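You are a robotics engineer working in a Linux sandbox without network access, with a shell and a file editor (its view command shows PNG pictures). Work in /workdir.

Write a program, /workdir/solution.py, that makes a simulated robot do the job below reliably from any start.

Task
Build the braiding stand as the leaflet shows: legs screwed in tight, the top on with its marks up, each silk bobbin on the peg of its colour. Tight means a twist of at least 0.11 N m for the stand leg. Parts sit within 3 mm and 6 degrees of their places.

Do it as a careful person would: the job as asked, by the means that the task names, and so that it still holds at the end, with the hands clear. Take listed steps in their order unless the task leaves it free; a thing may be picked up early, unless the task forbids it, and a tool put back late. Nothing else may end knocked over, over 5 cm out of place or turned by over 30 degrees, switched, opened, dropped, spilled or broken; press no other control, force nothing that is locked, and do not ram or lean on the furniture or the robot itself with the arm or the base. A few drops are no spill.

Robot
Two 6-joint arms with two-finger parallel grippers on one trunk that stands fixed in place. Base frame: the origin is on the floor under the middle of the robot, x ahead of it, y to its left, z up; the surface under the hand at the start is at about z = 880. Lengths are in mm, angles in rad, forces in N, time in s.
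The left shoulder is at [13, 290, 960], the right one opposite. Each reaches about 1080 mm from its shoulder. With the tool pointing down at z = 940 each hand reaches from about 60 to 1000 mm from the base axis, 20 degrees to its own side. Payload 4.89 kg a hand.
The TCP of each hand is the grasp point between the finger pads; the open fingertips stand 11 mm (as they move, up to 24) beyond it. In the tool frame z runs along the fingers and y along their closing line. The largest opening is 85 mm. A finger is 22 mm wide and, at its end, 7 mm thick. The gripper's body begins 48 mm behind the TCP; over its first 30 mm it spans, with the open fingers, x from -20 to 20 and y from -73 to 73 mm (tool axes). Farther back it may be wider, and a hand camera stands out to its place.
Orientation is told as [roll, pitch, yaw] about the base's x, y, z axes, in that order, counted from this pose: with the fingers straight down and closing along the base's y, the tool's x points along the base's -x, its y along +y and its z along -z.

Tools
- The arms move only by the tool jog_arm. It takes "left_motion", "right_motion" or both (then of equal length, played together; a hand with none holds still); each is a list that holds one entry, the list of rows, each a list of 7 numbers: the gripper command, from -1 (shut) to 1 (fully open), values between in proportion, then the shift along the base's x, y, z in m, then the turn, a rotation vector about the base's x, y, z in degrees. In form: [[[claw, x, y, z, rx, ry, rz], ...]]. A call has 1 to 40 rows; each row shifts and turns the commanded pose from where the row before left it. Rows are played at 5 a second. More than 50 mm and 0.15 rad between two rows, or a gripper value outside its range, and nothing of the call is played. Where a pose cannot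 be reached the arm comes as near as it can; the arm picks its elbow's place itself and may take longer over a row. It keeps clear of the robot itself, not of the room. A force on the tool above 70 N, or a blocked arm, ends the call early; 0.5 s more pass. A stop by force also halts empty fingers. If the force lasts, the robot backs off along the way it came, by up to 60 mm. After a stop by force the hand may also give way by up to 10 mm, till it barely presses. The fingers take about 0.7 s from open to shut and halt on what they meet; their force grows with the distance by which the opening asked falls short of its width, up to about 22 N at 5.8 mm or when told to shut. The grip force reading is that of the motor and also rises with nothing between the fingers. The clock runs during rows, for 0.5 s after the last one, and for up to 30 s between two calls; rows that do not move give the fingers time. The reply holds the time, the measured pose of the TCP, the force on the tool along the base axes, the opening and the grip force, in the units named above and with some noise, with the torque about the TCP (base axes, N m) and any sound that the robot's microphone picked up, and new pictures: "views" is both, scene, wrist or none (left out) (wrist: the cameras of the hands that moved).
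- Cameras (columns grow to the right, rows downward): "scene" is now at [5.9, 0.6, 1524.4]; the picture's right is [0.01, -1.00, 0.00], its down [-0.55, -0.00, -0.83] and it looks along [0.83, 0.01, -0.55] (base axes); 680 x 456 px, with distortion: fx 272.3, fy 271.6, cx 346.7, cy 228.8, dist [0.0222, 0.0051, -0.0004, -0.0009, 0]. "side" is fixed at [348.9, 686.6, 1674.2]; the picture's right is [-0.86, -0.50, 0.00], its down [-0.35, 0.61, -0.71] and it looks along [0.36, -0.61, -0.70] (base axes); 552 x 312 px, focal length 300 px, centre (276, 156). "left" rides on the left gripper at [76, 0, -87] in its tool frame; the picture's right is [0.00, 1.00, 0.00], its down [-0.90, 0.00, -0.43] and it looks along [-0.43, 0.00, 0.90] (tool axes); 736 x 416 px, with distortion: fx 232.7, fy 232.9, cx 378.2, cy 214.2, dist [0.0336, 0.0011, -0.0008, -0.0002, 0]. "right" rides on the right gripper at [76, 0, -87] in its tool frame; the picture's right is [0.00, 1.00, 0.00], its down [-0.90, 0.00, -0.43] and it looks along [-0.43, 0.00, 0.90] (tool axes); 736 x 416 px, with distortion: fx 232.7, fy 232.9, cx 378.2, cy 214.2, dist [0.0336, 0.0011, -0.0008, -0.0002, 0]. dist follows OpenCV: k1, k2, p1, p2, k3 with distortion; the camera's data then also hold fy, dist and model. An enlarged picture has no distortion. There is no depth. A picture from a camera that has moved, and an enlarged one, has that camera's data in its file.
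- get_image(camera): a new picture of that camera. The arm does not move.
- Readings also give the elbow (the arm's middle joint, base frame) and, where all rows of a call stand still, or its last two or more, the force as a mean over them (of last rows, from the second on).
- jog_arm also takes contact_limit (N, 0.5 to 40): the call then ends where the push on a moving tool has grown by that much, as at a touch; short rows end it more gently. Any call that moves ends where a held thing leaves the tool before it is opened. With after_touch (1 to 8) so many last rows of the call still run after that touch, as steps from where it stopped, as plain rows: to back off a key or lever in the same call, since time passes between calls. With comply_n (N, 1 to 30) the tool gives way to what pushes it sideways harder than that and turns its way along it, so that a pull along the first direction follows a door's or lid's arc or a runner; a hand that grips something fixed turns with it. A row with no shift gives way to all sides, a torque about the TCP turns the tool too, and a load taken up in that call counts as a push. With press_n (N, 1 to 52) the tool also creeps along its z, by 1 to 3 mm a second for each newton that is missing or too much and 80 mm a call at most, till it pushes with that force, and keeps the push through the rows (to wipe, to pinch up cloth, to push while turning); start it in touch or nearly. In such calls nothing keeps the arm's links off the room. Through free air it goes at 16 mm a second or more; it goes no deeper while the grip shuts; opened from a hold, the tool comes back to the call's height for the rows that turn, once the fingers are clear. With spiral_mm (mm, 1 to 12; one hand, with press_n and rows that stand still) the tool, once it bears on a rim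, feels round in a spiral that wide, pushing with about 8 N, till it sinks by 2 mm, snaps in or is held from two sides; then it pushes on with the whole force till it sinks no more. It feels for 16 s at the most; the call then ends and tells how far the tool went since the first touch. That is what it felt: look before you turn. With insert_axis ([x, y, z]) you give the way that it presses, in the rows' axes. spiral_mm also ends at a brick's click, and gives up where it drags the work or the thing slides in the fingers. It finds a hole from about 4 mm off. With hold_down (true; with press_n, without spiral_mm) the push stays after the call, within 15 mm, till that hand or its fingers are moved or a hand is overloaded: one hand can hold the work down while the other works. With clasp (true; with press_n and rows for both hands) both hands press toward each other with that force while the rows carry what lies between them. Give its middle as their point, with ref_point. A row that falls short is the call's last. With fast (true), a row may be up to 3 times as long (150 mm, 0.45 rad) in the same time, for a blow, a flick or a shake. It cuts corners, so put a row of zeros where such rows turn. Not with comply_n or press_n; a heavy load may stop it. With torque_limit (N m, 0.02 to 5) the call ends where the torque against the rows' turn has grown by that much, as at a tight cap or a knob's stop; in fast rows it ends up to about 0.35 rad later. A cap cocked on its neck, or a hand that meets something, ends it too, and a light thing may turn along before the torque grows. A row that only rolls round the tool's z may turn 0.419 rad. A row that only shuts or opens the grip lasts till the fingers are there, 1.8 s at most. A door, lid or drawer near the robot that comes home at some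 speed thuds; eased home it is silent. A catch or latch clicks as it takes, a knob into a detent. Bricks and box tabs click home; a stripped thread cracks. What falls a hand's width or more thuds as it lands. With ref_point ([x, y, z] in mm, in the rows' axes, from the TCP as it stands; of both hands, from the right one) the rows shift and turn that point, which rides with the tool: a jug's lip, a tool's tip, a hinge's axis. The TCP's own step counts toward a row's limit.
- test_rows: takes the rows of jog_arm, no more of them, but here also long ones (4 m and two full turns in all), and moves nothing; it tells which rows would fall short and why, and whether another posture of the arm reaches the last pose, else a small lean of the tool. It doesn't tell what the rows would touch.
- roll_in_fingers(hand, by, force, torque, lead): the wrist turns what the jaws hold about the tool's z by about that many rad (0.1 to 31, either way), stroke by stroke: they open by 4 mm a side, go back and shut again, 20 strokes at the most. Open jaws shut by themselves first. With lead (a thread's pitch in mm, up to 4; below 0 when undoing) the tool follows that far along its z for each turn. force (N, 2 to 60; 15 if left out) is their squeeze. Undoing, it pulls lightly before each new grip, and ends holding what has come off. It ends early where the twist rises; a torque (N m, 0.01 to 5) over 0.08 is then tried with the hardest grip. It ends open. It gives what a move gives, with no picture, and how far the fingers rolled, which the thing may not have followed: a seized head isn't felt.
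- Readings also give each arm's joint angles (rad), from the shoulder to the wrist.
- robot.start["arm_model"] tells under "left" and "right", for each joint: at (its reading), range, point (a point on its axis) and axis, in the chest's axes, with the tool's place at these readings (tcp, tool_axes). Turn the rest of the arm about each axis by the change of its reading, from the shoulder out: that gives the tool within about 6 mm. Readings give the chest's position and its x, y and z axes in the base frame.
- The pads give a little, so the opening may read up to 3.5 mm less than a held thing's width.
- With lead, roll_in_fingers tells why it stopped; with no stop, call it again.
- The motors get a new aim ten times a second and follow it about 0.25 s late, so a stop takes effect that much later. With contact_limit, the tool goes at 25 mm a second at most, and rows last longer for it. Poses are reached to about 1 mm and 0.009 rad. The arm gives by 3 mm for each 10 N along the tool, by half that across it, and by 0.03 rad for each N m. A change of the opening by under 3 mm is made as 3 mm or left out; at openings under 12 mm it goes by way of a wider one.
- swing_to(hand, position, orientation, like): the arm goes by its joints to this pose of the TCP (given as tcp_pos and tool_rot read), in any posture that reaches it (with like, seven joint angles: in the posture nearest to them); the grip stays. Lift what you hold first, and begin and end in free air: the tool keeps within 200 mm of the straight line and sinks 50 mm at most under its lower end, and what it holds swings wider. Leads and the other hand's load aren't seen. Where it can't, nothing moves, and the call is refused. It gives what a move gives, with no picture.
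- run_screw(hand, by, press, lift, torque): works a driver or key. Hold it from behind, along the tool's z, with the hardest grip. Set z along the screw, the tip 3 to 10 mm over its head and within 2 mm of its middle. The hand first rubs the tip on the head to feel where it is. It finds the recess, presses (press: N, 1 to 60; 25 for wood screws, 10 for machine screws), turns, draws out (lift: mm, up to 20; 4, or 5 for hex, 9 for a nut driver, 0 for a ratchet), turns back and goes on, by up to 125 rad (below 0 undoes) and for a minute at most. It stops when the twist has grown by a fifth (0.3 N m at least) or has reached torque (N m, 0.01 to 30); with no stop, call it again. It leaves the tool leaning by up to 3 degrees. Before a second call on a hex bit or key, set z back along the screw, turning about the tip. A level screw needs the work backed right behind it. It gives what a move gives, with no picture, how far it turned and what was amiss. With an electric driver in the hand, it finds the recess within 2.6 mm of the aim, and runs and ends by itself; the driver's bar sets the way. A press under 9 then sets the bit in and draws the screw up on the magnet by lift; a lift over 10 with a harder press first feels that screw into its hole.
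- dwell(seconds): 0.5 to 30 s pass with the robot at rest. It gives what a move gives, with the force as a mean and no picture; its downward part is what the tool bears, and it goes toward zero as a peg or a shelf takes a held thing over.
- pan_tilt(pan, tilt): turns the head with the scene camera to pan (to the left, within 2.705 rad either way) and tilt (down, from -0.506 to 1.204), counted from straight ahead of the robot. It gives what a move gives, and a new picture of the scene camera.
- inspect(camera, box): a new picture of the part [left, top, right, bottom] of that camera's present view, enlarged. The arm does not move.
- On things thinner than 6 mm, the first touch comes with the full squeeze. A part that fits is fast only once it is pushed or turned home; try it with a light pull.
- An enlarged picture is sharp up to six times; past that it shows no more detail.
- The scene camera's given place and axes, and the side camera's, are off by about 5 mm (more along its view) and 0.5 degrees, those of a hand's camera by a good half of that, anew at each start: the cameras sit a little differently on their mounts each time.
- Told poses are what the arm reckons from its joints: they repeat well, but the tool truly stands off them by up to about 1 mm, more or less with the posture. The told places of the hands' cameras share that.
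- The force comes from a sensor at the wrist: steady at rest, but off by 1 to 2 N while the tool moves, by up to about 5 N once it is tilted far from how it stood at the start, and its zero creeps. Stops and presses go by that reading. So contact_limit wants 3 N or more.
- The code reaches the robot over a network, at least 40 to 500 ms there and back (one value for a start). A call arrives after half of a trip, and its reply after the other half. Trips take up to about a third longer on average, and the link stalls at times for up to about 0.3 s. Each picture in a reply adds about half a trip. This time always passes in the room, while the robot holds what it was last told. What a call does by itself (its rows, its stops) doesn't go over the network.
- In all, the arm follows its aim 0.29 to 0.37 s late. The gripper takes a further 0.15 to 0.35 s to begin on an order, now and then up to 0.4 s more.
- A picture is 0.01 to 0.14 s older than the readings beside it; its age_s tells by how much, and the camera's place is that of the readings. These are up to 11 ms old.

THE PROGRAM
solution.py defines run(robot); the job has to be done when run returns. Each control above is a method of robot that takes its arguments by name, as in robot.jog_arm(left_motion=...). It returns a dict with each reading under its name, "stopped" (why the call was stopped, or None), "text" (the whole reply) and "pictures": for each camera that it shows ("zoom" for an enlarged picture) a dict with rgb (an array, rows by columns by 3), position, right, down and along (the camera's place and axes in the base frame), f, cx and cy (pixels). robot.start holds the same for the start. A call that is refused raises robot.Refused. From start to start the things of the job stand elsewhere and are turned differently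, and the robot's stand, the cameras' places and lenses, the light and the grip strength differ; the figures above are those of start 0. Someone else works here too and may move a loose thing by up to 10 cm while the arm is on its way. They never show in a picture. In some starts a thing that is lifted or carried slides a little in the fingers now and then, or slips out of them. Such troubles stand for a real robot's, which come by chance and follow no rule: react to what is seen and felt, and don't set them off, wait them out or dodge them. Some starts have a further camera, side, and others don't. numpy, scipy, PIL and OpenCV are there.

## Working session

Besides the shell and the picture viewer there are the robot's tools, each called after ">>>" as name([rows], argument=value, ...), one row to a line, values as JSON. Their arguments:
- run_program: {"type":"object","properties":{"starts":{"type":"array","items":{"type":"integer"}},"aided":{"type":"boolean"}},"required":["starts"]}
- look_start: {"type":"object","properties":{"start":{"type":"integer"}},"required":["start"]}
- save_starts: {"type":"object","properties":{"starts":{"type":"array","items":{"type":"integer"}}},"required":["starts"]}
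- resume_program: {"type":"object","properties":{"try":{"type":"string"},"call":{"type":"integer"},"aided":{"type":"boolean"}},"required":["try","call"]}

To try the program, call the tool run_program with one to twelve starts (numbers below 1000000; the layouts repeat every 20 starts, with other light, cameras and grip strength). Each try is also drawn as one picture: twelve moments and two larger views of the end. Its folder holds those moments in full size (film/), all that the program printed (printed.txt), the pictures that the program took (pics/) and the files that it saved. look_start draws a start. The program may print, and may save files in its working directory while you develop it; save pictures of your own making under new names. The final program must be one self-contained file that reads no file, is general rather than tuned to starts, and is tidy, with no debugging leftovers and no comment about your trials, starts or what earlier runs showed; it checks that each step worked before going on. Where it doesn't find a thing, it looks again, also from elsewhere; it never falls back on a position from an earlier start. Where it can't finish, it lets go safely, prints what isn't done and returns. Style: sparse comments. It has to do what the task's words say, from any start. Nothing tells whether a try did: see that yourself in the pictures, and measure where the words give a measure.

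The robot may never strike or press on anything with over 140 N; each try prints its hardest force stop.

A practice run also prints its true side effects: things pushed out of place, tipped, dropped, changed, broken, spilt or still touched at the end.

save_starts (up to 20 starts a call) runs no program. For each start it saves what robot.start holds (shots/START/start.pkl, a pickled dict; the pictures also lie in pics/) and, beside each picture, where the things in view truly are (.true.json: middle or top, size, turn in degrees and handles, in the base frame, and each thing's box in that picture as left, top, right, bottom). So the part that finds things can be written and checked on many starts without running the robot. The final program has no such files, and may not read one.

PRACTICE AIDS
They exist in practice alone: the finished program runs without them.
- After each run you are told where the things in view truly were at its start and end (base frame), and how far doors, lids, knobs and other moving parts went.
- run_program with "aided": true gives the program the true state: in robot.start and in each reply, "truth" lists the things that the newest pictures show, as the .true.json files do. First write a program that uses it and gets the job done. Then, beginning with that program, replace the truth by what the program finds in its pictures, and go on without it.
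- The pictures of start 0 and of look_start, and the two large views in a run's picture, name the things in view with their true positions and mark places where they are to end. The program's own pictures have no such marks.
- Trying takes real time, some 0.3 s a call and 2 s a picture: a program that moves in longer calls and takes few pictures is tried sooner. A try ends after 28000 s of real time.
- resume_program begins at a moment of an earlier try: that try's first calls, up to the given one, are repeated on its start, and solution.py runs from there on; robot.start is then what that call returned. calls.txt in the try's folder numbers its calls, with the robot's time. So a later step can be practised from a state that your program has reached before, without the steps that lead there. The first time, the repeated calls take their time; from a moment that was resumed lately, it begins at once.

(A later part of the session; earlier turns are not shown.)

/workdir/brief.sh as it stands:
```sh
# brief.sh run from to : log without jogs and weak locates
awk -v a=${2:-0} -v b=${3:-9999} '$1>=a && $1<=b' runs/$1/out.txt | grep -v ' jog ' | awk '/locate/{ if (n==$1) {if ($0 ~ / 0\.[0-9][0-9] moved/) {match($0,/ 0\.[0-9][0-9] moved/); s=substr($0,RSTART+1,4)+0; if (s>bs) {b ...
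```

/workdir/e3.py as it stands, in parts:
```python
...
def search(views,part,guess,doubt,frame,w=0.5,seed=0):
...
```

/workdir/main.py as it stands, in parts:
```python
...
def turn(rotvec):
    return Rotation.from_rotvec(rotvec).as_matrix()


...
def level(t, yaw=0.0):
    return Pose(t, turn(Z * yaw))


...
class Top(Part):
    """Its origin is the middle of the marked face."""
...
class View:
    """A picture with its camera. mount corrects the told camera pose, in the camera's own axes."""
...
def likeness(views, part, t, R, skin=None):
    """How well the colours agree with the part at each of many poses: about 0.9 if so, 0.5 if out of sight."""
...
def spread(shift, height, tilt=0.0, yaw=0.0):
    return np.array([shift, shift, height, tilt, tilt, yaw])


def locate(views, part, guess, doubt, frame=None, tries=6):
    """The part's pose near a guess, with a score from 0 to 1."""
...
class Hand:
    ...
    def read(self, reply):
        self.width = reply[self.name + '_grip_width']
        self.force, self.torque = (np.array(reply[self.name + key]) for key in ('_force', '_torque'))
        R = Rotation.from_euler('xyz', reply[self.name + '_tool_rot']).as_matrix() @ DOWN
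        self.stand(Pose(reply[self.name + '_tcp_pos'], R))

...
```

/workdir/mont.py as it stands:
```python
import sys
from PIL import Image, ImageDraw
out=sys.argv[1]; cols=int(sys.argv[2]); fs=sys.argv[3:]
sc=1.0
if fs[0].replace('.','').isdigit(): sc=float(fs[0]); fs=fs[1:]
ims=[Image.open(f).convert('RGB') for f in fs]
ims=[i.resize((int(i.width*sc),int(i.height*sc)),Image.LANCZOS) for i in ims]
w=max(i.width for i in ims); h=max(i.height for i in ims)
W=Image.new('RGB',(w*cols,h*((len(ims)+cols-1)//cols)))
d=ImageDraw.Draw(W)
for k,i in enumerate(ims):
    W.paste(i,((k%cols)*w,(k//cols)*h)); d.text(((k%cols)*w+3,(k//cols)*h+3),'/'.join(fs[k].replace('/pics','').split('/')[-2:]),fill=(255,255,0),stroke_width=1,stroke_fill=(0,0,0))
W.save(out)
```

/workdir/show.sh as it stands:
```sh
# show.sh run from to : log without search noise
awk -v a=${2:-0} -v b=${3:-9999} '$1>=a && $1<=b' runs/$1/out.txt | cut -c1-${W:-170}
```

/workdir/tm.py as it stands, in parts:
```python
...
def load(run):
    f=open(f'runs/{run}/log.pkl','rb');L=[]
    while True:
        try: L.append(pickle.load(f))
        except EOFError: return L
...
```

View /workdir/runs/014_start128/film.png

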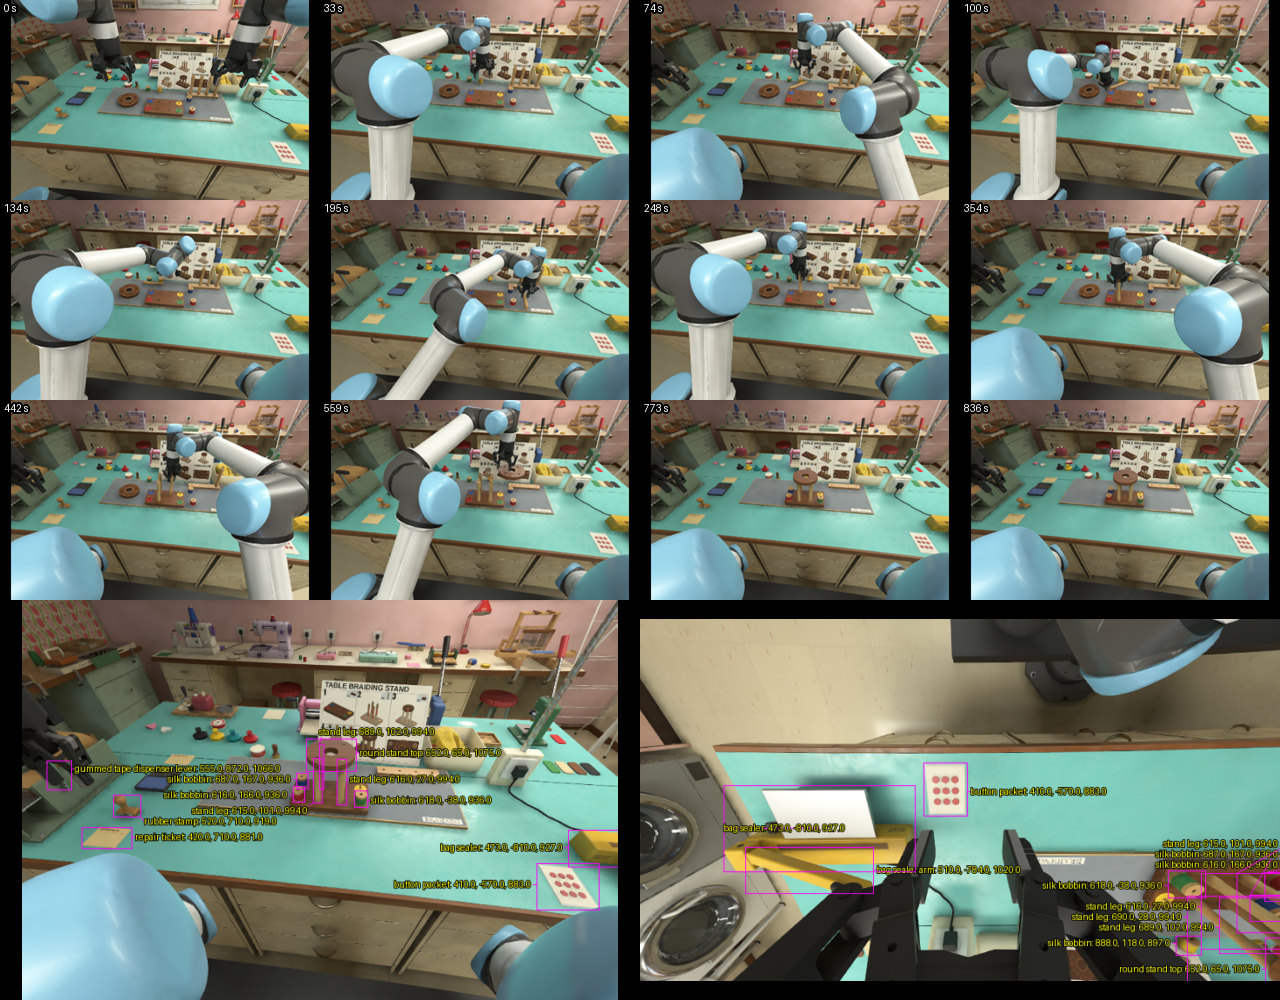

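```bash
cd /workdir && sh show.sh 014_start128 69 82 | grep -v locate | cut -c1-190; echo ...; sh brief.sh 014_start128 345 381
```

```text
  69  148.8    found leg [813.8 174.  903.6] tilt 90.2 yaw -104.9 ERR [ 0.8 -0.  -0.4] (tilt 90 yaw -1.0)
  69  148.8    found leg [813.8 174.  903.6] tilt 90.2 yaw -104.9 ERR [ 0.8 -0.  -0.4] (tilt 90 yaw -1.0)
  69  148.8 FIT_LEG [37. 37.  0.]
  69  148.8 FORCED SHOVE
  69  148.8    shove ('yellow bobbin', array([842.88, 116.38, 912.4 ]), 'left', array([834.91, 153.24, 928.94]), array([ 0.37, -0.04, -0.93]), array([  1.17, -79.99,   0.
  69  148.8   MAKE_ROOM leg
  69  148.8    shove ('yellow bobbin', array([842.88, 116.38, 912.4 ]), 'left', array([834.91, 153.24, 928.94]), array([ 0.37, -0.04, -0.93]), array([  1.17, -79.99,   0.
  70  153.1     jog l 3 [835.3 153.1 979.5] q0.06 F [-0.6  2.   0.4] Tz -0.11 w 0.0  
  71  154.3     jog l 2 [835.3 153.2 979.5] q0.06 F [-0.8  1.7  0.3] Tz -0.08 w 0.0  
  72  157.6     jog l 13 [835.3 153.4 929.4] q0.06 F [-0.6  1.7  0.4] Tz -0.07 w 0.0  
  73  162.8     jog l 22 [837.1  65.3 928.9] q0.16 F [-0.2  2.1  0.2] Tz -0.12 w 0.0  
  74  163.7     jog l 1 [837.4  70.7 929. ] q0.16 F [-0.2  1.2 -0.1] Tz -0.07 w 0.0  
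  75  165.3     jog l 4 [836.9  70.4 979.1] q0.16 F [-0.5  1.7 -0.4] Tz -0.1 w 0.0  
  76  167.0     jog l 2 [836.9  70.4 979.2] q0.16 F [-0.6  1.5 -0.5] Tz -0.08 w 44.4  
  76  167.0   FIND yellow bobbin
  77  167.0   CONFIRM yellow bobbin
  78  172.3     jog l 17 [ 844.1  138.4 1047.3] q2.07 F [-0.1  1.4 -0.2] Tz -0.02 w 44.4  
  80  178.4     jog l 26 [ 846.3  138.3 1049.8] q-1.06 F [-0.3  2.6 -0.5] Tz -0.06 w 44.4  
  81  178.4    found yellow bobbin [884.2  46.5 906.3] tilt 53.0 yaw -3.8 ERR [0.2 0.5 0.3] (tilt 53 yaw -93.0)
  81  178.4    found yellow bobbin [884.2  46.5 906.3] tilt 53.0 yaw -3.8 ERR [0.2 0.5 0.3] (tilt 53 yaw -93.0)
  81  178.4   TAKE leg
  81  178.4   PICK leg
  82  182.3     jog l 8 [813.1 146.  997.9] q-1.41 F [ 0.6  0.2 -0.1] Tz 0.0 w 44.4  
  82  182.3   SIGHT left leg
...
 345 732.5 LET_GO left green bobbin
 347 735.4 SIGHT left green bobbin
 348 735.4 locate green bobbin 0.88 moved 0.3 [617.9 -38.2 936.6] tilt 0.7 yaw 30.6 ERR [-0.1 -0.2 0.6] (tilt 0 yaw 22.0)
 348 735.4 FIT yellow bobbin
 348 735.4 MAKE_ROOM yellow bobbin
 348 735.4 shove ('yellow bobbin', array([884.17, 46.47, 906.29]), 'right', array([871.33, 1.18, 918.45]), array([ 0.53, 0.47, -0.71]), array([ 1.55, 
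 356 758.0 FIND yellow bobbin
 357 758.0 locate yellow bobbin 0.81 moved 28.4 [885. 73.2 905.3] tilt 118.3 yaw -14.5 ERR [-0. 0.2 0.3] (tilt 61 yaw -89.0)
 357 758.0 CONFIRM yellow bobbin
 363 777.7 locate yellow bobbin 0.82 moved 0.1 [885.3 73.1 904.7] tilt 118.6 yaw -14.1 ERR [ 0.3 0.1 -0.3] (tilt 61 yaw -89.0)
 363 777.7 found yellow bobbin [885.3 73.1 904.7] tilt 118.6 yaw -14.1 ERR [ 0.3 0.1 -0.3] (tilt 61 yaw -89.0)
 363 777.7 found yellow bobbin [885.3 73.1 904.7] tilt 118.6 yaw -14.1 ERR [ 0.3 0.1 -0.3] (tilt 61 yaw -89.0)
 363 777.7 TAKE yellow bobbin
 363 777.7 PICK yellow bobbin
 363 777.7 NOTE no hand can take the yellow bobbin where it is
 363 777.7 RETREAT
 364 780.2 FIT yellow bobbin
 364 780.2 MAKE_ROOM yellow bobbin
 364 780.2 shove ('yellow bobbin', array([885.25, 73.14, 904.72]), 'right', array([878. , 26.63, 917.77]), array([ 0.47, 0.53, -0.71]), array([-2.97, 
 371 800.8 FIND yellow bobbin
 372 800.8 locate yellow bobbin 0.89 moved 2.9 [888.1 118.2 897.4] tilt 90.0 yaw -179.9 ERR [0.1 0.2 0.4] (tilt 90 yaw -90.0)
 372 800.8 CONFIRM yellow bobbin
 378 822.1 locate yellow bobbin 0.81 moved 0.5 [888.5 118. 897.1] tilt 90.0 yaw 117.3 ERR [0.5 0. 0.1] (tilt 90 yaw -90.0)
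 378 822.1 found yellow bobbin [888.5 118. 897.1] tilt 90.0 yaw 117.3 ERR [0.5 0. 0.1] (tilt 90 yaw -90.0)
 378 822.1 found yellow bobbin [888.5 118. 897.1] tilt 90.0 yaw 117.3 ERR [0.5 0. 0.1] (tilt 90 yaw -90.0)
 378 822.1 TAKE yellow bobbin
 378 822.1 PICK yellow bobbin
 378 822.1 NOTE no hand can take the yellow bobbin where it is
 378 822.1 RETREAT
 379 824.7 FIT yellow bobbin
 379 824.7 MAKE_ROOM yellow bobbin
 379 824.7 shove None
 379 824.7 NOTE no hand can get at the yellow bobbin
 379 824.7 RETREAT
 380 827.4 FIT yellow bobbin
 380 827.4 MAKE_ROOM yellow bobbin
 380 827.4 shove None
 380 827.4 NOTE no hand can get at the yellow bobbin
 380 827.4 RETREAT
 380 827.4 FIT yellow bobbin
 380 827.4 MAKE_ROOM yellow bobbin
 380 827.4 shove None
 380 827.4 NOTE no hand can get at the yellow bobbin
 380 827.4 RETREAT
 380 827.4 FIT yellow bobbin
 380 827.4 MAKE_ROOM yellow bobbin
 380 827.4 shove None
 380 827.4 NOTE no hand can get at the yellow bobbin
 380 827.4 RETREAT
 380 827.4 FIT yellow bobbin
 380 827.4 MAKE_ROOM yellow bobbin
 380 827.4 shove None
 380 827.4 NOTE no hand can get at the yellow bobbin
 380 827.4 PUT_AWAY
 381 836.1 REVIEW
```

```bash
cd /workdir && W=170 sh brief.sh 014_start133 200 330 | head -120
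```

```text
 200 452.6 FIND leg
 201 452.6 locate leg 0.88 moved 8.2 [540.6 -12.2 926.8] tilt 89.6 yaw 157.5 ERR [ 0.6 -0.2 -1.2] (tilt 90 yaw 18.0)
 201 452.6 CONFIRM leg
 205 462.5 locate leg 0.91 moved 0.4 [540.6 -12.3 927.1] tilt 89.9 yaw -170.2 ERR [ 0.6 -0.3 -0.9] (tilt 90 yaw 18.0)
 205 462.5 found leg [540.6 -12.3 927.1] tilt 89.9 yaw -170.2 ERR [ 0.6 -0.3 -0.9] (tilt 90 yaw 18.0)
 205 462.5 found leg [540.6 -12.3 927.1] tilt 89.9 yaw -170.2 ERR [ 0.6 -0.3 -0.9] (tilt 90 yaw 18.0)
 205 462.5 TAKE leg
 205 462.5 PICK leg
 206 469.4 SIGHT left leg
 207 469.4 locate leg 0.90 moved 0.4 [540.3 -12.4 927.3] tilt 90.0 yaw -156.0 ERR [ 0.3 -0.4 -0.7] (tilt 90 yaw 18.0)
 209 474.0 locate leg 0.58 moved 0.3 [540.1 -12.3 927. ] tilt 90.0 yaw -163.3 ERR [ 0.1 -0.3 -1. ] (tilt 90 yaw 18.0)
 210 476.1 picked left lean 0 grip [25.12 0.92 17.27]
 211 477.6 SIGHT_LOAD left
 212 477.6 locate leg 0.58 moved 9.6 [540.7 -12.7 953.4] tilt 98.5 yaw -76.5 ERR [-0.3 -0.7 -9.6] (tilt 90 yaw 19.0)
 213 477.6 locate leg 0.63 moved 9.7 [540.9 -12.6 953.1] tilt 98.5 yaw -68.1 ERR [-0.1 -0.6 -9.9] (tilt 90 yaw 19.0)
 213 477.6 grip [24.39 -0.67 15.15] [-0.99 -0. 0.15]
 214 481.8 LET_GO left leg
 216 484.9 PICK leg
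 217 486.1 SIGHT left leg
 218 486.1 locate leg 0.90 moved 1.5 [541.6 -13.4 927.4] tilt 89.9 yaw 72.7 ERR [ 0.6 -0.4 -0.6] (tilt 90 yaw 18.0)
 219 487.8 SIGHT left leg
 220 487.8 locate leg 0.91 moved 0.2 [541.5 -13.2 927.5] tilt 89.8 yaw 90.9 ERR [ 0.5 -0.2 -0.5] (tilt 90 yaw 18.0)
 222 492.5 locate leg 0.57 moved 0.3 [541.5 -13.2 927.2] tilt 89.8 yaw 86.3 ERR [ 0.5 -0.2 -0.8] (tilt 90 yaw 18.0)
 223 494.3 picked left lean 0 grip [25.68 0.63 16.97]
 224 495.9 SIGHT_LOAD left
 225 495.9 locate leg 0.58 moved 9.7 [541.3 -13.2 953. ] tilt 98.3 yaw -78.4 ERR [ 0.3 -1.2 -10. ] (tilt 90 yaw 19.0)
 226 495.9 locate leg 0.62 moved 9.8 [541.6 -13.1 952.8] tilt 98.2 yaw -71.0 ERR [ 0.6 -1.1 -10.2] (tilt 90 yaw 19.0)
 226 495.9 grip [24.53 -0.63 15.21] [-0.99 -0. 0.15]
 227 500.1 LET_GO left leg
 229 503.2 PICK leg
 230 504.4 SIGHT left leg
 231 504.4 locate leg 0.88 moved 2.0 [541.9 -14. 926.9] tilt 89.7 yaw 93.0 ERR [-0.1 -0. -1.1] (tilt 90 yaw 18.0)
 232 506.1 SIGHT left leg
 233 506.1 locate leg 0.90 moved 0.4 [541.7 -14.2 927.2] tilt 89.8 yaw 90.7 ERR [-0.3 -0.2 -0.8] (tilt 90 yaw 18.0)
 235 510.7 locate leg 0.58 moved 0.2 [541.7 -14. 927.3] tilt 89.8 yaw 84.2 ERR [-0.3 0. -0.7] (tilt 90 yaw 18.0)
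 236 512.8 picked left lean 1 grip [25.46 1.14 17.03]
 237 514.3 SIGHT_LOAD left
 238 514.3 locate leg 0.53 moved 5.6 [542.9 -13.5 958. ] tilt 94.6 yaw -78.3 ERR [ 0.9 -0.5 -5. ] (tilt 90 yaw 20.0)
 239 514.3 locate leg 0.60 moved 10.0 [543.2 -14.2 953.5] tilt 98.0 yaw -72.5 ERR [ 1.2 -1.2 -9.5] (tilt 90 yaw 20.0)
 239 514.3 grip [24.63 -0.7 15.59] [-0.99 -0. 0.14]
 240 517.0 SET_DOWN left board
 241 521.4 SIGHT_LOAD left
 242 521.4 locate leg 0.71 moved 9.9 [709.1 28.7 950. ] tilt 81.2 yaw 48.1 ERR [0.1 0.7 0. ] (tilt 82 yaw -43.0)
 242 521.4 grip [24.04 -0.64 17.76] [-1. 0. -0.01]
 243 521.4 locate board 0.62 moved 1.4 [619.2 64.3 892. ] tilt 0.0 yaw 0.2
 244 523.5 SIGHT_LOAD left
 245 523.5 locate leg 0.56 moved 0.8 [708.8 28.1 939.4] tilt 90.7 yaw -122.8 ERR [-0.2 0.1 -0.6] (tilt 91 yaw -12.0)
 246 523.5 locate leg 0.67 moved 9.8 [708.6 27.2 930.6] tilt 98.7 yaw -107.6 ERR [-0.4 -0.8 -9.4] (tilt 91 yaw -12.0)
 246 523.5 grip [24.26 -0.77 15.28] [-0.99 0. 0.15]
 247 523.5 locate board 0.64 moved 0.3 [619.4 64.5 891.7] tilt 0.0 yaw 0.2
 248 526.7 SIGHT_LOAD left
 249 526.7 locate leg 0.70 moved 9.2 [708.8 26.7 948.5] tilt 81.9 yaw 65.4 ERR [-0.2 -0.3 -0.5] (tilt 82 yaw -43.0)
 249 526.7 grip [24.42 -0.69 17.31] [-1. 0. 0.01]
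 250 526.7 locate board 0.63 moved 0.4 [619.7 64.4 891.5] tilt 0.0 yaw 0.1
 251 528.9 SIGHT_LOAD left
 252 528.9 locate leg 0.56 moved 0.2 [709.4 27.5 939.9] tilt 90.2 yaw -56.9 ERR [ 0.4 -0.5 -0.1] (tilt 90 yaw -14.0)
 253 528.9 locate leg 0.67 moved 9.3 [709.3 27. 930.7] tilt 98.2 yaw -99.3 ERR [ 0.3 -1. -9.3] (tilt 90 yaw -14.0)
 253 528.9 grip [24.18 -0.8 15.53] [-0.99 0. 0.14]
 254 528.9 locate board 0.65 moved 0.3 [619.9 64.4 891.4] tilt 0.0 yaw 0.1
 255 532.2 SIGHT_LOAD left
 256 532.2 locate leg 0.70 moved 9.3 [709.9 26.6 948.1] tilt 82.2 yaw 82.2 ERR [-0.1 -0.4 -0.9] (tilt 82 yaw -42.0)
 256 532.2 grip [24.45 -0.71 17.25] [-1. 0. 0.01]
 257 532.2 locate board 0.65 moved 0.3 [620.2 64.4 891.3] tilt 0.0 yaw 0.1
 258 534.3 SIGHT_LOAD left
 259 534.3 locate leg 0.63 moved 9.4 [708.9 26.3 930.3] tilt 97.0 yaw -95.6 ERR [-0.1 -2.7 -9.7] (tilt 90 yaw -16.0)
 259 534.3 grip [26.28 -0.73 16.27] [-0.99 0. 0.13]
 260 534.3 locate board 0.65 moved 0.3 [620.2 64.6 891.1] tilt 0.0 yaw 0.0
 261 536.4 SIGHT_LOAD left
 262 536.4 locate leg 0.71 moved 9.4 [710.4 28.5 948.7] tilt 82.8 yaw 76.3 ERR [ 0.4 -0.5 -1.3] (tilt 83 yaw -41.0)
 262 536.4 grip [24.45 -0.7 17.24] [-1. 0. 0.01]
 263 536.4 locate board 0.65 moved 0.2 [620.3 64.5 891. ] tilt 0.0 yaw 0.0
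 264 538.5 SIGHT_LOAD left
 265 538.5 locate leg 0.56 moved 0.3 [709.2 27.8 939.3] tilt 89.9 yaw 133.8 ERR [ 0.2 -0.2 -0.7] (tilt 90 yaw -15.0)
 266 538.5 locate leg 0.68 moved 9.4 [709.1 27.3 930. ] tilt 97.8 yaw -103.7 ERR [ 0.1 -0.7 -10. ] (tilt 90 yaw -15.0)
 266 538.5 grip [24.19 -0.77 15.68] [-0.99 0. 0.14]
 267 538.5 locate board 0.66 moved 0.1 [620.3 64.4 891. ] tilt 0.0 yaw 0.0
 267 538.5 NOTE the leg does not go into its place
 267 538.5 RETREAT
 268 542.2 FIT_LEG [-37. -37. 0.]
 268 542.2 SET_DOWN left board
 269 543.6 SIGHT_LOAD left
 270 543.6 locate leg 0.71 moved 9.2 [709.5 26.5 947.3] tilt 82.3 yaw 76.8 ERR [ 0.5 0.5 -0.7] (tilt 82 yaw -43.0)
 270 543.6 grip [24.38 -0.66 17.38] [-1. 0. 0.01]
 271 543.6 locate board 0.65 moved 0.2 [620.2 64.5 891. ] tilt 0.0 yaw 0.0
 272 545.7 SIGHT_LOAD left
 273 545.7 locate leg 0.57 moved 0.4 [710. 27.6 940.1] tilt 89.7 yaw 120.0 ERR [ 0. -0.4 -0.9] (tilt 90 yaw -16.0)
 274 545.7 locate leg 0.67 moved 9.0 [709.9 27.2 930.7] tilt 97.5 yaw -120.3 ERR [-0.1 -0.8 -9.3] (tilt 90 yaw -16.0)
 274 545.7 grip [24.19 -0.74 15.51] [-0.99 0. 0.14]
 275 545.7 locate board 0.66 moved 0.3 [620.3 64.3 891. ] tilt 0.0 yaw 0.0
 276 549.0 SIGHT_LOAD left
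 277 549.0 locate leg 0.71 moved 9.2 [709.2 27. 947.3] tilt 82.2 yaw 90.0 ERR [ 0.2 -0. -0.7] (tilt 82 yaw -42.0)
 277 549.0 grip [24.44 -0.67 17.27] [-1. 0. 0.01]
 278 549.0 locate board 0.65 moved 0.4 [620.5 64.6 891. ] tilt 0.0 yaw 0.0
 279 551.1 SIGHT_LOAD left
 280 551.1 locate leg 0.57 moved 0.2 [710.9 27.5 939.4] tilt 90.2 yaw -105.7 ERR [-0.1 0.5 -0.6] (tilt 90 yaw -15.0)
 281 551.1 locate leg 0.68 moved 9.3 [710.8 27. 930.1] tilt 98.0 yaw -108.3 ERR [-0.2 0. -9.9] (tilt 90 yaw -15.0)
 281 551.1 grip [24.13 -0.74 15.67] [-0.99 0. 0.14]
 282 551.1 locate board 0.65 moved 0.4 [620.2 64.5 890.9] tilt 0.0 yaw 0.0
 283 554.4 SIGHT_LOAD left
 284 554.4 locate leg 0.64 moved 11.5 [710.3 32. 949. ] tilt 82.4 yaw 79.1 ERR [1.3 6. 0. ] (tilt 82 yaw -44.0)
 284 554.4 grip [18.27 -0.68 16.48] [-1. 0. 0.02]
 285 554.4 locate board 0.65 moved 0.1 [620.3 64.5 890.9] tilt 0.0 yaw 0.0
 286 556.5 SIGHT_LOAD left
 287 556.5 locate leg 0.56 moved 6.2 [709.1 21.7 939. ] tilt 89.6 yaw 133.5 ERR [ 0.1 -0.3 -1. ] (tilt 90 yaw -17.0)
 288 556.5 locate leg 0.65 moved 12.7 [708.6 20.7 929. ] tilt 96.3 yaw -112.4 ERR [ -0.4 -1.3 -11. ] (tilt 90 yaw -17.0)
 288 556.5 grip [25.02 -0.61 18.45] [-0.99 0. 0.12]
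 289 556.5 locate board 0.65 moved 0.2 [620.4 64.3 890.9] tilt 0.0 yaw 0.0
 290 559.7 SIGHT_LOAD left
 291 559.7 locate leg 0.70 moved 10.3 [709.6 27.1 949.5] tilt 83.4 yaw 77.7 ERR [ 0.6 0.1 -1.5] (tilt 83 yaw -39.0)
 291 559.7 grip [24.41 -0.67 17.32] [-1. 0. 0.01]
 292 559.7 locate board 0.66 moved 0.2 [620.2 64.4 890.9] tilt 0.0 yaw 0.0
 293 561.9 SIGHT_LOAD left
 294 561.9 locate leg 0.56 moved 0.3 [709.7 27.9 939.2] tilt 89.9 yaw 152.0 ERR [-0.3 -0.1 -0.8] (tilt 90 yaw -16.0)
 295 561.9 locate leg 0.65 moved 9.9 [709.2 26.2 929.3] tilt 96.6 yaw -111.0 ERR [ 0.2 -1.8 -10.7] (tilt 90 yaw -16.0)
 295 561.9 grip [25.47 -0.63 17.78] [-0.99 0. 0.12]
 296 561.9 locate board 0.66 moved 0.2 [620.4 64.5 890.9] tilt 0.0 yaw 0.0
 296 561.9 NOTE the leg does not go into its place
 296 561.9 RETREAT
 297 565.5 PUT_AWAY
 297 565.5 SET_DOWN left board
```

```bash
cd /workdir && cat replay.py tm.py | head -60; grep -n "SIGHT .* top" -A1 runs/014_start124/out.txt | cut -c1-170; ls runs/014_start124/pics | head -8; ls runs
```

```text
# replays a try with its own solution.py and stores every refit/seek with its views and the truth
import sys,os,glob,pickle,importlib.util,copy,numpy as np
from PIL import Image
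from tm import load
class Done(BaseException): pass
class Replay:
    class Refused(Exception): pass
    def __init__(s,run):
        s.L=load(run);s.k=0;s.dir=f'/workdir/runs/{run}/pics/'
        s.files=sorted(glob.glob(s.dir+'*.png'));s.start=s.fill(s.L[0]['reply'])
    def fill(s,r):
        r=dict(r);P={}
        for name,p in r.get('pictures',{}).items():
            f=next(f for f in s.files if f.endswith('_'+name+'.png'));s.files.remove(f)
            P[name]=dict(p,rgb=np.array(Image.open(f).convert('RGB')),file=f)
        r['pictures']=P;return r
    def __getattr__(s,name):
        def call(**kw):
            s.k+=1
            if s.k>=len(s.L): raise Done()
            l=s.L[s.k];assert l['name']==name,(s.k,name,l['name'])
            if 'refused' in l['reply']: raise s.Refused(l['reply']['refused'])
            return s.fill(l['reply'])
        return call
def module(run):
    sp=importlib.util.spec_from_file_location('old',f'/workdir/runs/{run}/solution.py');m=importlib.util.module_from_spec(sp);sp.loader.exec_module(m);return m
def tup(p): return None if p is None else (p.t.copy(),p.R.copy())
def main(run):
    m=module(run);cases=[];robot=Replay(run)
    init=m.View.__init__
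    def vi(s,picture,mount): init(s,picture,mount);s.pic={k:v for k,v in picture.items() if k!='rgb'}
    m.View.__init__=vi
    def vw(v): return dict(pic=v.pic,eye=tup(v.eye),clear=np.packbits(v.clear>0.5))
    def hook(name):
        f=getattr(m.Job,name)
        def g(self,part,views,*a,**k):
            parts=[self.base,self.board,self.leaflet,*self.loose];h=self.holder(part)
            c=dict(run=run,n=m._S['n'],kind=name,caller=sys._getframe(1).f_code.co_name,index=parts.index(part),name=part.name,poses=[tup(p.pose) for p in parts],views=[vw(v) for v in views],truth=m._S['truth'],hand=tup(h.pose) if h else None)
            if c['caller']=='<genexpr>': c['caller']=sys._getframe(2).f_code.co_name
            r=f(self,part,views,*a,**k);c['result']=tup(part.pose) if r else None;cases.append(c);return r
        setattr(m.Job,name,g)
    hook('refit');hook('seek')
    os.makedirs(f'/tmp/rp_{run}',exist_ok=True);os.chdir(f'/tmp/rp_{run}')
    try: m.run(robot)
    except Done: pass
    os.chdir('/workdir');os.makedirs('cases',exist_ok=True);pickle.dump(cases,open(f'cases/{run}.pkl','wb'));print(run,len(cases),robot.k,len(robot.L))
if __name__=='__main__':
    for r in sys.argv[1:]: main(r)
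import pickle,sys
def load(run):
    f=open(f'runs/{run}/log.pkl','rb');L=[]
    while True:
        try: L.append(pickle.load(f))
        except EOFError: return L
if __name__=='__main__':
    L=load(sys.argv[1]);c=0
    for a,b in zip(L,L[1:]):
        k=b['reply'].get('clock',c)
        print('%d%s %.0f/%.1f'%(b['n'],b['name'][0],b['at']-a['at'],k-c),end='; ');c=k
409: 160  380.2   SIGHT left top
410- 161  380.2       locate top 0.95 moved 2.6 [663.1 330.5 901. ] tilt 0.0 yaw 22.2 ERR [ 0.1 -0.5 -0. ] (tilt 0 yaw -158.0)
--
441: 174  401.9   SIGHT left top
442- 175  401.9       locate top 0.94 moved 0.8 [666.8 313.5 901. ] tilt 0.0 yaw 21.1 ERR [-0.2 -0.5  0. ] (tilt 0 yaw -159.0)
--
463: 187  423.1   SIGHT left top
464- 188  423.1       locate top 0.86 moved 1.0 [ 601.8   14.2 1075.1] tilt 1.4 yaw -0.3 ERR [-0.2 -0.8  0.1] (tilt 0 yaw 180.0)
000_left.json
000_left.png
000_right.json
000_right.png
000_scene.json
000_scene.png
000_side.json
000_side.png
002_start0
003_start0
004_start0
005_start0
006_start0
007_start14
007_start2
007_start5
008_start0
008_start10
008_start11
008_start12
008_start13
008_start15
008_start16
008_start19
008_start4
008_start9
009_start0
009_start10
009_start11
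009_start12
009_start13
009_start15
009_start16
009_start19
009_start4
009_start9
010_start0
010_start12
010_start2
010_start5
011_start1
011_start13
011_start16
011_start17
011_start18
011_start19
011_start2
011_start3
011_start4
011_start6
011_start7
011_start9
012_start100
012_start101
012_start102
012_start103
012_start104
012_start105
012_start106
012_start107
012_start108
012_start109
012_start110
012_start111
013_start112
013_start113
013_start114
013_start115
013_start116
013_start117
013_start118
013_start119
013_start120
013_start121
013_start122
013_start123
014_start124
014_start125
014_start126
014_start127
014_start128
014_start129
014_start130
014_start131
014_start132
014_start133
014_start134
014_start135
```

```bash
cd /workdir && cat > t20.py <<'EOF'
import glob,re,sys,numpy as np
from PIL import Image
from tm import load
from main import *
for run in sorted(glob.glob('runs/01[234]_*')):
    run=run[5:];L=load(run);files=sorted(glob.glob(f'runs/{run}/pics/*.png'));lines=open(f'runs/{run}/out.txt').read().split('\n')
    want={}
    for a,b in zip(lines,lines[1:]):
        m=re.match(r'\s*(\d+).*locate top ([\d.]+) moved \S+ \[([^\]]*)\] tilt (\S+) yaw (\S+)',b)
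        if re.search('SIGHT (left|right) top',a) and m: want[int(m[1])]=(np.array(m[3].split(),float),float(m[4]),float(m[5]))
    out=[]
    for l in L:
        for name,p in l['reply'].get('pictures',{}).items():
            f=next(f for f in files if f.endswith('_'+name+'.png'));files.remove(f)
            if l['n'] in want and want[l['n']][1]<3:
                c,_,yaw=want[l['n']];v=View(dict(p,rgb=np.array(Image.open(f).convert('RGB'))),np.zeros(6))
                h=l['kw']['camera'];top=Top();g=level(c+Z*9,np.radians(yaw))
                pose,s=locate([v],top,g,spread(4,3,0.01))
                sc=[likeness([v],top,pose.t[None],(pose.R@turn(Z*a))[None],top.marks[:1])[0] for a in (0,.3,.5,1.1)]
                out.append('%.2f/%.2f'%(sc[0],max(sc[1:])))
    print(run,*out,flush=True)
EOF
timeout 550 python3 t20.py
```

```text
012_start100 0.76/0.13 0.76/0.15
012_start101 0.97/0.20 0.11/0.11
012_start102 0.92/0.12 0.11/0.12
012_start103 0.97/0.17 0.97/0.14
012_start104 0.97/0.14 0.96/0.23
012_start105 0.67/0.13 0.70/0.17
012_start106 0.97/0.13 0.15/0.12
012_start107 0.97/0.23 0.75/0.20 0.76/0.15
012_start108 0.96/0.24 0.97/0.19
012_start109 0.97/0.27 0.96/0.31 0.97/0.26
012_start110
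012_start111 0.95/0.23 0.97/0.32 0.92/0.27
013_start112 0.97/0.27 0.93/0.32 0.97/0.14
013_start113 0.97/0.18 0.95/0.28
013_start114 0.94/0.18 0.96/0.21 0.97/0.18
013_start115 0.97/0.14 0.92/0.19 0.97/0.18
013_start116
013_start117 0.97/0.16 0.20/0.15
013_start118 0.76/0.14 0.93/0.30 0.97/0.24
013_start119 0.97/0.33 0.95/0.13
013_start120 0.76/0.16 0.72/0.17 0.75/0.12
013_start121 0.97/0.22 0.11/0.11
013_start122 0.97/0.13 0.97/0.15 0.97/0.21
013_start123
014_start124 0.95/0.17 0.93/0.20 0.97/0.15
014_start125 0.73/0.16 0.76/0.16
014_start126 0.97/0.12 0.94/0.12
014_start127 0.97/0.16 0.94/0.15
014_start128 0.97/0.13 0.22/0.16
014_start129 0.97/0.14 0.11/0.14
014_start130 0.97/0.22 0.97/0.20 0.97/0.19
014_start131 0.97/0.22 0.76/0.14 0.76/0.12
014_start132 0.97/0.13 0.92/0.12 0.96/0.11
014_start133 0.97/0.15 0.96/0.29 0.97/0.24
014_start134 0.97/0.31 0.97/0.18
014_start135 0.84/0.15 0.96/0.13 0.82/0.28
```

```bash
cd /workdir && for r in 012_start101 014_start128 014_start129; do grep -n "SIGHT \(left\|right\) top" -A1 runs/$r/out.txt | cut -c1-170; done; ls runs/014_start129/pics/*.png | wc -l; python3 - <<'EOF'
import glob,re
from tm import load
for run in ['012_start101','014_start128','014_start129']:
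    L=load(run);files=sorted(glob.glob(f'runs/{run}/pics/*.png'));lines=open(f'runs/{run}/out.txt').read().split('\n')
    ns=[int(b.split()[0]) for a,b in zip(lines,lines[1:]) if re.search('SIGHT (left|right) top',a)]
    for l in L:
        for name,p in l['reply'].get('pictures',{}).items():
            f=next(f for f in files if f.endswith('_'+name+'.png'));files.remove(f)
            if l['n'] in ns: print(f)
EOF
```

```text
462: 190  449.4   SIGHT left top
463- 191  449.4       locate top 0.93 moved 1.5 [671.6 342.6 901.3] tilt 0.1 yaw -1.0 ERR [0.6 0.6 0.3] (tilt 0 yaw 89.0)
--
520: 212  491.1   SIGHT right top
521- 213  491.1       locate top 0.83 moved 0.5 [742.6 -28.9 932.5] tilt 26.2 yaw -46.7 ERR [-0.4  0.1 -0.5] (tilt 154 yaw 38.0)
--
542: 225  514.5   SIGHT right top
543- 226  514.5       locate top 0.86 moved 1.1 [ 551.8   65.  1074.8] tilt 0.0 yaw -2.2 ERR [-0.2  0.  -0.2] (tilt 180 yaw 90.0)
605: 236  545.5   SIGHT left top
606- 237  545.5       locate top 0.94 moved 2.2 [704.2 332.1 901.1] tilt 0.1 yaw -15.9 ERR [0.2 0.1 0.1] (tilt 0 yaw 74.0)
--
644: 255  578.7   SIGHT left top
645- 256  578.7       locate top 0.65 moved 0.3 [653.8 -73.6 935.1] tilt 8.3 yaw -89.3 ERR [ 0.8 -0.6  0.1] (tilt 172 yaw -89.0)
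--
668: 268  600.6   SIGHT left top
669- 269  600.6       locate top 0.86 moved 1.2 [ 652.5   64.8 1074.8] tilt 0.0 yaw -88.3 ERR [ 0.5 -0.2 -0.2] (tilt 180 yaw -89.0)
499: 190  457.0   SIGHT left top
500- 191  457.0       locate top 0.91 moved 1.4 [581.3 348.9 901.5] tilt 0.1 yaw 30.6 ERR [1.3 0.9 0.5] (tilt 0 yaw 121.0)
--
593: 220  519.9   SIGHT left top
594- 221  519.9       locate top 0.90 moved 0.7 [720.2  91.3 924.1] tilt 23.4 yaw 20.7 ERR [0.2 0.3 1.1] (tilt 156 yaw 107.0)
--
615: 233  540.2   SIGHT left top
616- 234  540.2       locate top 0.82 moved 0.4 [ 553.4   66.6 1076.1] tilt 0.0 yaw 1.9 ERR [0.4 0.6 1.1] (tilt 180 yaw 90.0)
125
runs/012_start101/pics/226_zoom.png
runs/012_start101/pics/248_zoom.png
runs/012_start101/pics/262_zoom.png
runs/014_start128/pics/274_zoom.png
runs/014_start128/pics/293_zoom.png
runs/014_start128/pics/307_zoom.png
runs/014_start129/pics/227_zoom.png
runs/014_start129/pics/258_zoom.png
runs/014_start129/pics/272_zoom.png
```

```bash
cd /workdir && python3 mont.py v/m.png 3 0.6 runs/014_start129/pics/{227,258,272}_zoom.png runs/014_start128/pics/{274,293,307}_zoom.png && cat > ok.py <<'EOF'
# success by the truth in aided logs, orientation included
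import sys,glob,numpy as np
from tm import load
for pat in sys.argv[1:]:
  for run in sorted(glob.glob('runs/'+pat+'*')):
    run=run[5:]
    try: L=load(run)
    except Exception: continue
    last={}
    tops=[]
    for l in L:
        t=l['reply'].get('truth')
        if t:
            t=t['things'] if isinstance(t,dict) else t
            for n in ('round stand top','stand leg','silk bobbin'):
                x=[a for a in t if a['name']==n]
                if x and (n=='round stand top' or len(x)==4): last[n]=x
    pr=open(f'runs/{run}/printed.txt').read()
    f=lambda n:[(round(a['centre'][2]),a['tilt']) for a in last.get(n,[])]
    print(run,'BUILT' if 'is built' in pr else 'not  ','top',f('round stand top'),'legs',f('stand leg'),'bob',f('silk bobbin'),'topslips',pr.count('top slipped'))
EOF
python3 ok.py 008 009 010 011 012 013 014 | sed 's/, /,/g'
```

```text
Traceback (most recent call last):
  File "/workdir/ok.py", line 12, in <module>
    t=l['reply'].get('truth')
      ~^^^^^^^^^
TypeError: list indices must be integers or slices, not str
```

View /workdir/v/m.png

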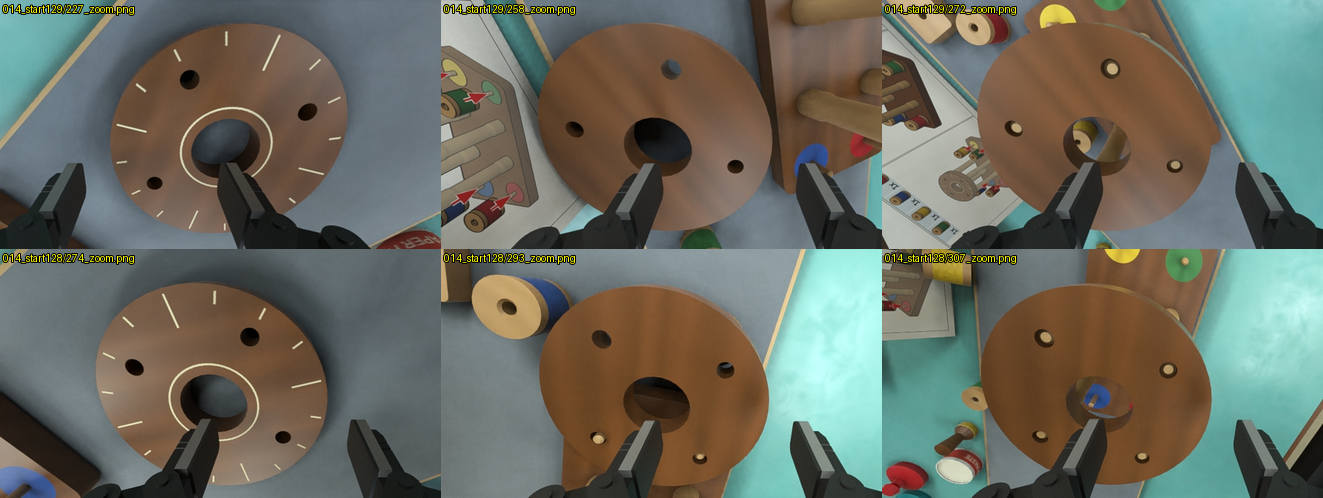

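```bash
cd /workdir && python3 ok.py 009 010 011 012 013 014 2>&1 | sed 's/, /,/g; s/(994,0),(994,0),(994,0),(994,0)/OK/; s/(936,\(0\|180\|1\|179\)),\?/./g'; for n in $(seq 0 19); do python3 - $n <<'EOF'
import json,glob,sys
T=json.load(open(glob.glob(f'shots/{sys.argv[1]}/pics/*scene.true.json')[0]));T=T['things'] if isinstance(T,dict) else T
print([t['tilt'] for t in T if t['name']=='round stand top'],end=' ')
EOF
done
```

```text
Traceback (most recent call last):
  File "/workdir/ok.py",line 12,in <module>
    t=l['reply'].get('truth')
      ~^^^^^^^^^
TypeError: list indices must be integers or slices,not str
[0] [0] [0] [0] [0] [0] [0] [0] [0] [0] [0] [0] [0] [0] [0] [0] [0] [0] [0] [0] 
```

```bash
cd /workdir && python3 ok.py 010 011 012 013 014 2>&1 | sed 's/, /,/g; s/(994,0),(994,0),(994,0),(994,0)/OK/; s/(936,\(0\|180\|1\|179\)),\?/./g'; python3 - <<'EOF'
import pickle
s=pickle.load(open('/workdir/shots/0/start.pkl','rb'))
import pprint;pprint.pprint(s['arm_model']['left'],width=200)
EOF
```

```text
010_start0 not   top [(901,0)] legs [OK] bob [(912,0),(912,0),(912,0),(912,0)] topslips 0
010_start12 not   top [(901,0)] legs [OK] bob [(912,0),(912,0),(912,0),(912,0)] topslips 0
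010_start2 not   top [(901,0)] legs [OK] bob [(912,0),(912,0),(912,0),(897,90)] topslips 0
010_start5 BUILT top [(1075,0)] legs [OK] bob [....] topslips 0
011_start1 BUILT top [(1075,0)] legs [OK] bob [....] topslips 0
011_start13 BUILT top [(1075,0)] legs [OK] bob [....] topslips 0
011_start16 BUILT top [(1075,0)] legs [OK] bob [....] topslips 0
011_start17 BUILT top [(1075,0)] legs [OK] bob [....] topslips 0
011_start18 BUILT top [(1075,0)] legs [OK] bob [....] topslips 0
011_start19 BUILT top [(1075,0)] legs [OK] bob [....] topslips 0
011_start2 BUILT top [(1075,0)] legs [OK] bob [....] topslips 0
011_start3 BUILT top [(1075,0)] legs [OK] bob [....] topslips 0
011_start4 BUILT top [(1075,0)] legs [OK] bob [....] topslips 0
011_start6 BUILT top [(1075,0)] legs [OK] bob [....] topslips 0
011_start7 BUILT top [(1075,0)] legs [OK] bob [....] topslips 0
011_start9 not   top [(934,27)] legs [OK] bob [(912,0),(912,0),(912,0),(912,0)] topslips 1
012_start100 BUILT top [(1075,0)] legs [OK] bob [....] topslips 1
012_start101 BUILT top [(1075,180)] legs [OK] bob [....] topslips 1
012_start102 BUILT top [(1075,180)] legs [OK] bob [....] topslips 1
012_start103 BUILT top [(1075,0)] legs [OK] bob [....] topslips 0
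012_start104 BUILT top [(1075,0)] legs [OK] bob [....] topslips 1
012_start105 not   top [(1075,0)] legs [OK] bob [..(1186,55),.] topslips 0
012_start106 BUILT top [(1075,180)] legs [OK] bob [....] topslips 1
012_start107 BUILT top [(1075,0)] legs [OK] bob [....] topslips 1
012_start108 not   top [(1075,0)] legs [OK] bob [.(912,0),.(909,90)] topslips 0
012_start109 BUILT top [(1075,0)] legs [OK] bob [....] topslips 1
012_start110 not   top [(901,0)] legs [(994,0),(904,90),(994,0),(994,0)] bob [(912,0),(912,0),(912,0),(912,0)] topslips 0
012_start111 BUILT top [(1075,0)] legs [OK] bob [....] topslips 1
013_start112 BUILT top [(1075,0)] legs [OK] bob [....] topslips 1
013_start113 BUILT top [(1075,0)] legs [OK] bob [....] topslips 1
013_start114 BUILT top [(1075,0)] legs [OK] bob [....] topslips 1
013_start115 BUILT top [(1075,0)] legs [OK] bob [....] topslips 1
013_start116 not   top [(901,0)] legs [(928,90),(994,0),(999,0),(988,0)] bob [(912,0),(912,0),(912,0),(897,90)] topslips 0
013_start117 not   top [(1075,180)] legs [OK] bob [..(897,90),.] topslips 1
013_start118 not   top [(1075,0)] legs [OK] bob [(912,0),(912,0),(909,90),(912,0)] topslips 1
013_start119 BUILT top [(1075,0)] legs [OK] bob [....] topslips 1
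013_start120 BUILT top [(1075,0)] legs [OK] bob [....] topslips 1
013_start121 BUILT top [(1075,180)] legs [OK] bob [....] topslips 1
013_start122 BUILT top [(1075,0)] legs [OK] bob [....] topslips 1
013_start123 not   top [(901,0)] legs [(926,73),(988,0),(988,0),(988,0)] bob [(912,0),(912,0),(912,0),(912,0)] topslips 0
014_start124 BUILT top [(1075,0)] legs [OK] bob [....] topslips 1
014_start125 BUILT top [(1075,0)] legs [OK] bob [....] topslips 1
014_start126 BUILT top [(1075,0)] legs [OK] bob [....] topslips 0
014_start127 BUILT top [(1075,0)] legs [OK] bob [....] topslips 0
014_start128 not   top [(1075,180)] legs [OK] bob [..(897,90),.] topslips 1
014_start129 BUILT top [(1075,180)] legs [OK] bob [....] topslips 1
014_start130 BUILT top [(1075,0)] legs [OK] bob [....] topslips 1
014_start131 BUILT top [(1075,0)] legs [OK] bob [....] topslips 1
014_start132 BUILT top [(1075,0)] legs [OK] bob [....] topslips 1
014_start133 BUILT top [(1075,0)] legs [OK] bob [....] topslips 1
014_start134 BUILT top [(1075,0)] legs [OK] bob [....] topslips 0
014_start135 BUILT top [(1075,0)] legs [OK] bob [....] topslips 1
{'at': [0.34941, -0.03264, 0.0, 1.39207, 1.35926, 1.57219, 0.35238],
 'axis': [[0.0, 0.0, -1.0], [0.3424, 0.9396, 0.0], [0.0, 0.0, 0.0], [0.3424, 0.9396, 0.0], [-0.3424, -0.9396, 0.0], [0.9396, -0.3424, -0.0001], [-0.0003, -0.0013, 1.0]],
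 'point': [[60.0, 420.0, 0.0], [12.8, 290.3, 0.0], [12.8, 290.3, 0.0], [44.6, 418.2, 424.8], [404.7, 286.9, 507.0], [361.2, 167.6, 507.0], [455.2, 133.5, 407.0]],
 'range': [[-2.96706, 2.96706], [-1.65806, 1.95477], [0.0, 0.0], [0.03491, 2.86234], [-1.15192, 4.76475], [-2.96706, 2.96706], [-3.05433, 3.05433]],
 'slides': [False, False, False, False, False, False, False],
 'tcp': [455.2, 133.7, 264.9],
 'tool_axes': [[-1.0, -0.0029, -0.0003], [-0.0029, 1.0, 0.0013], [0.0003, 0.0013, -1.0]]}
```

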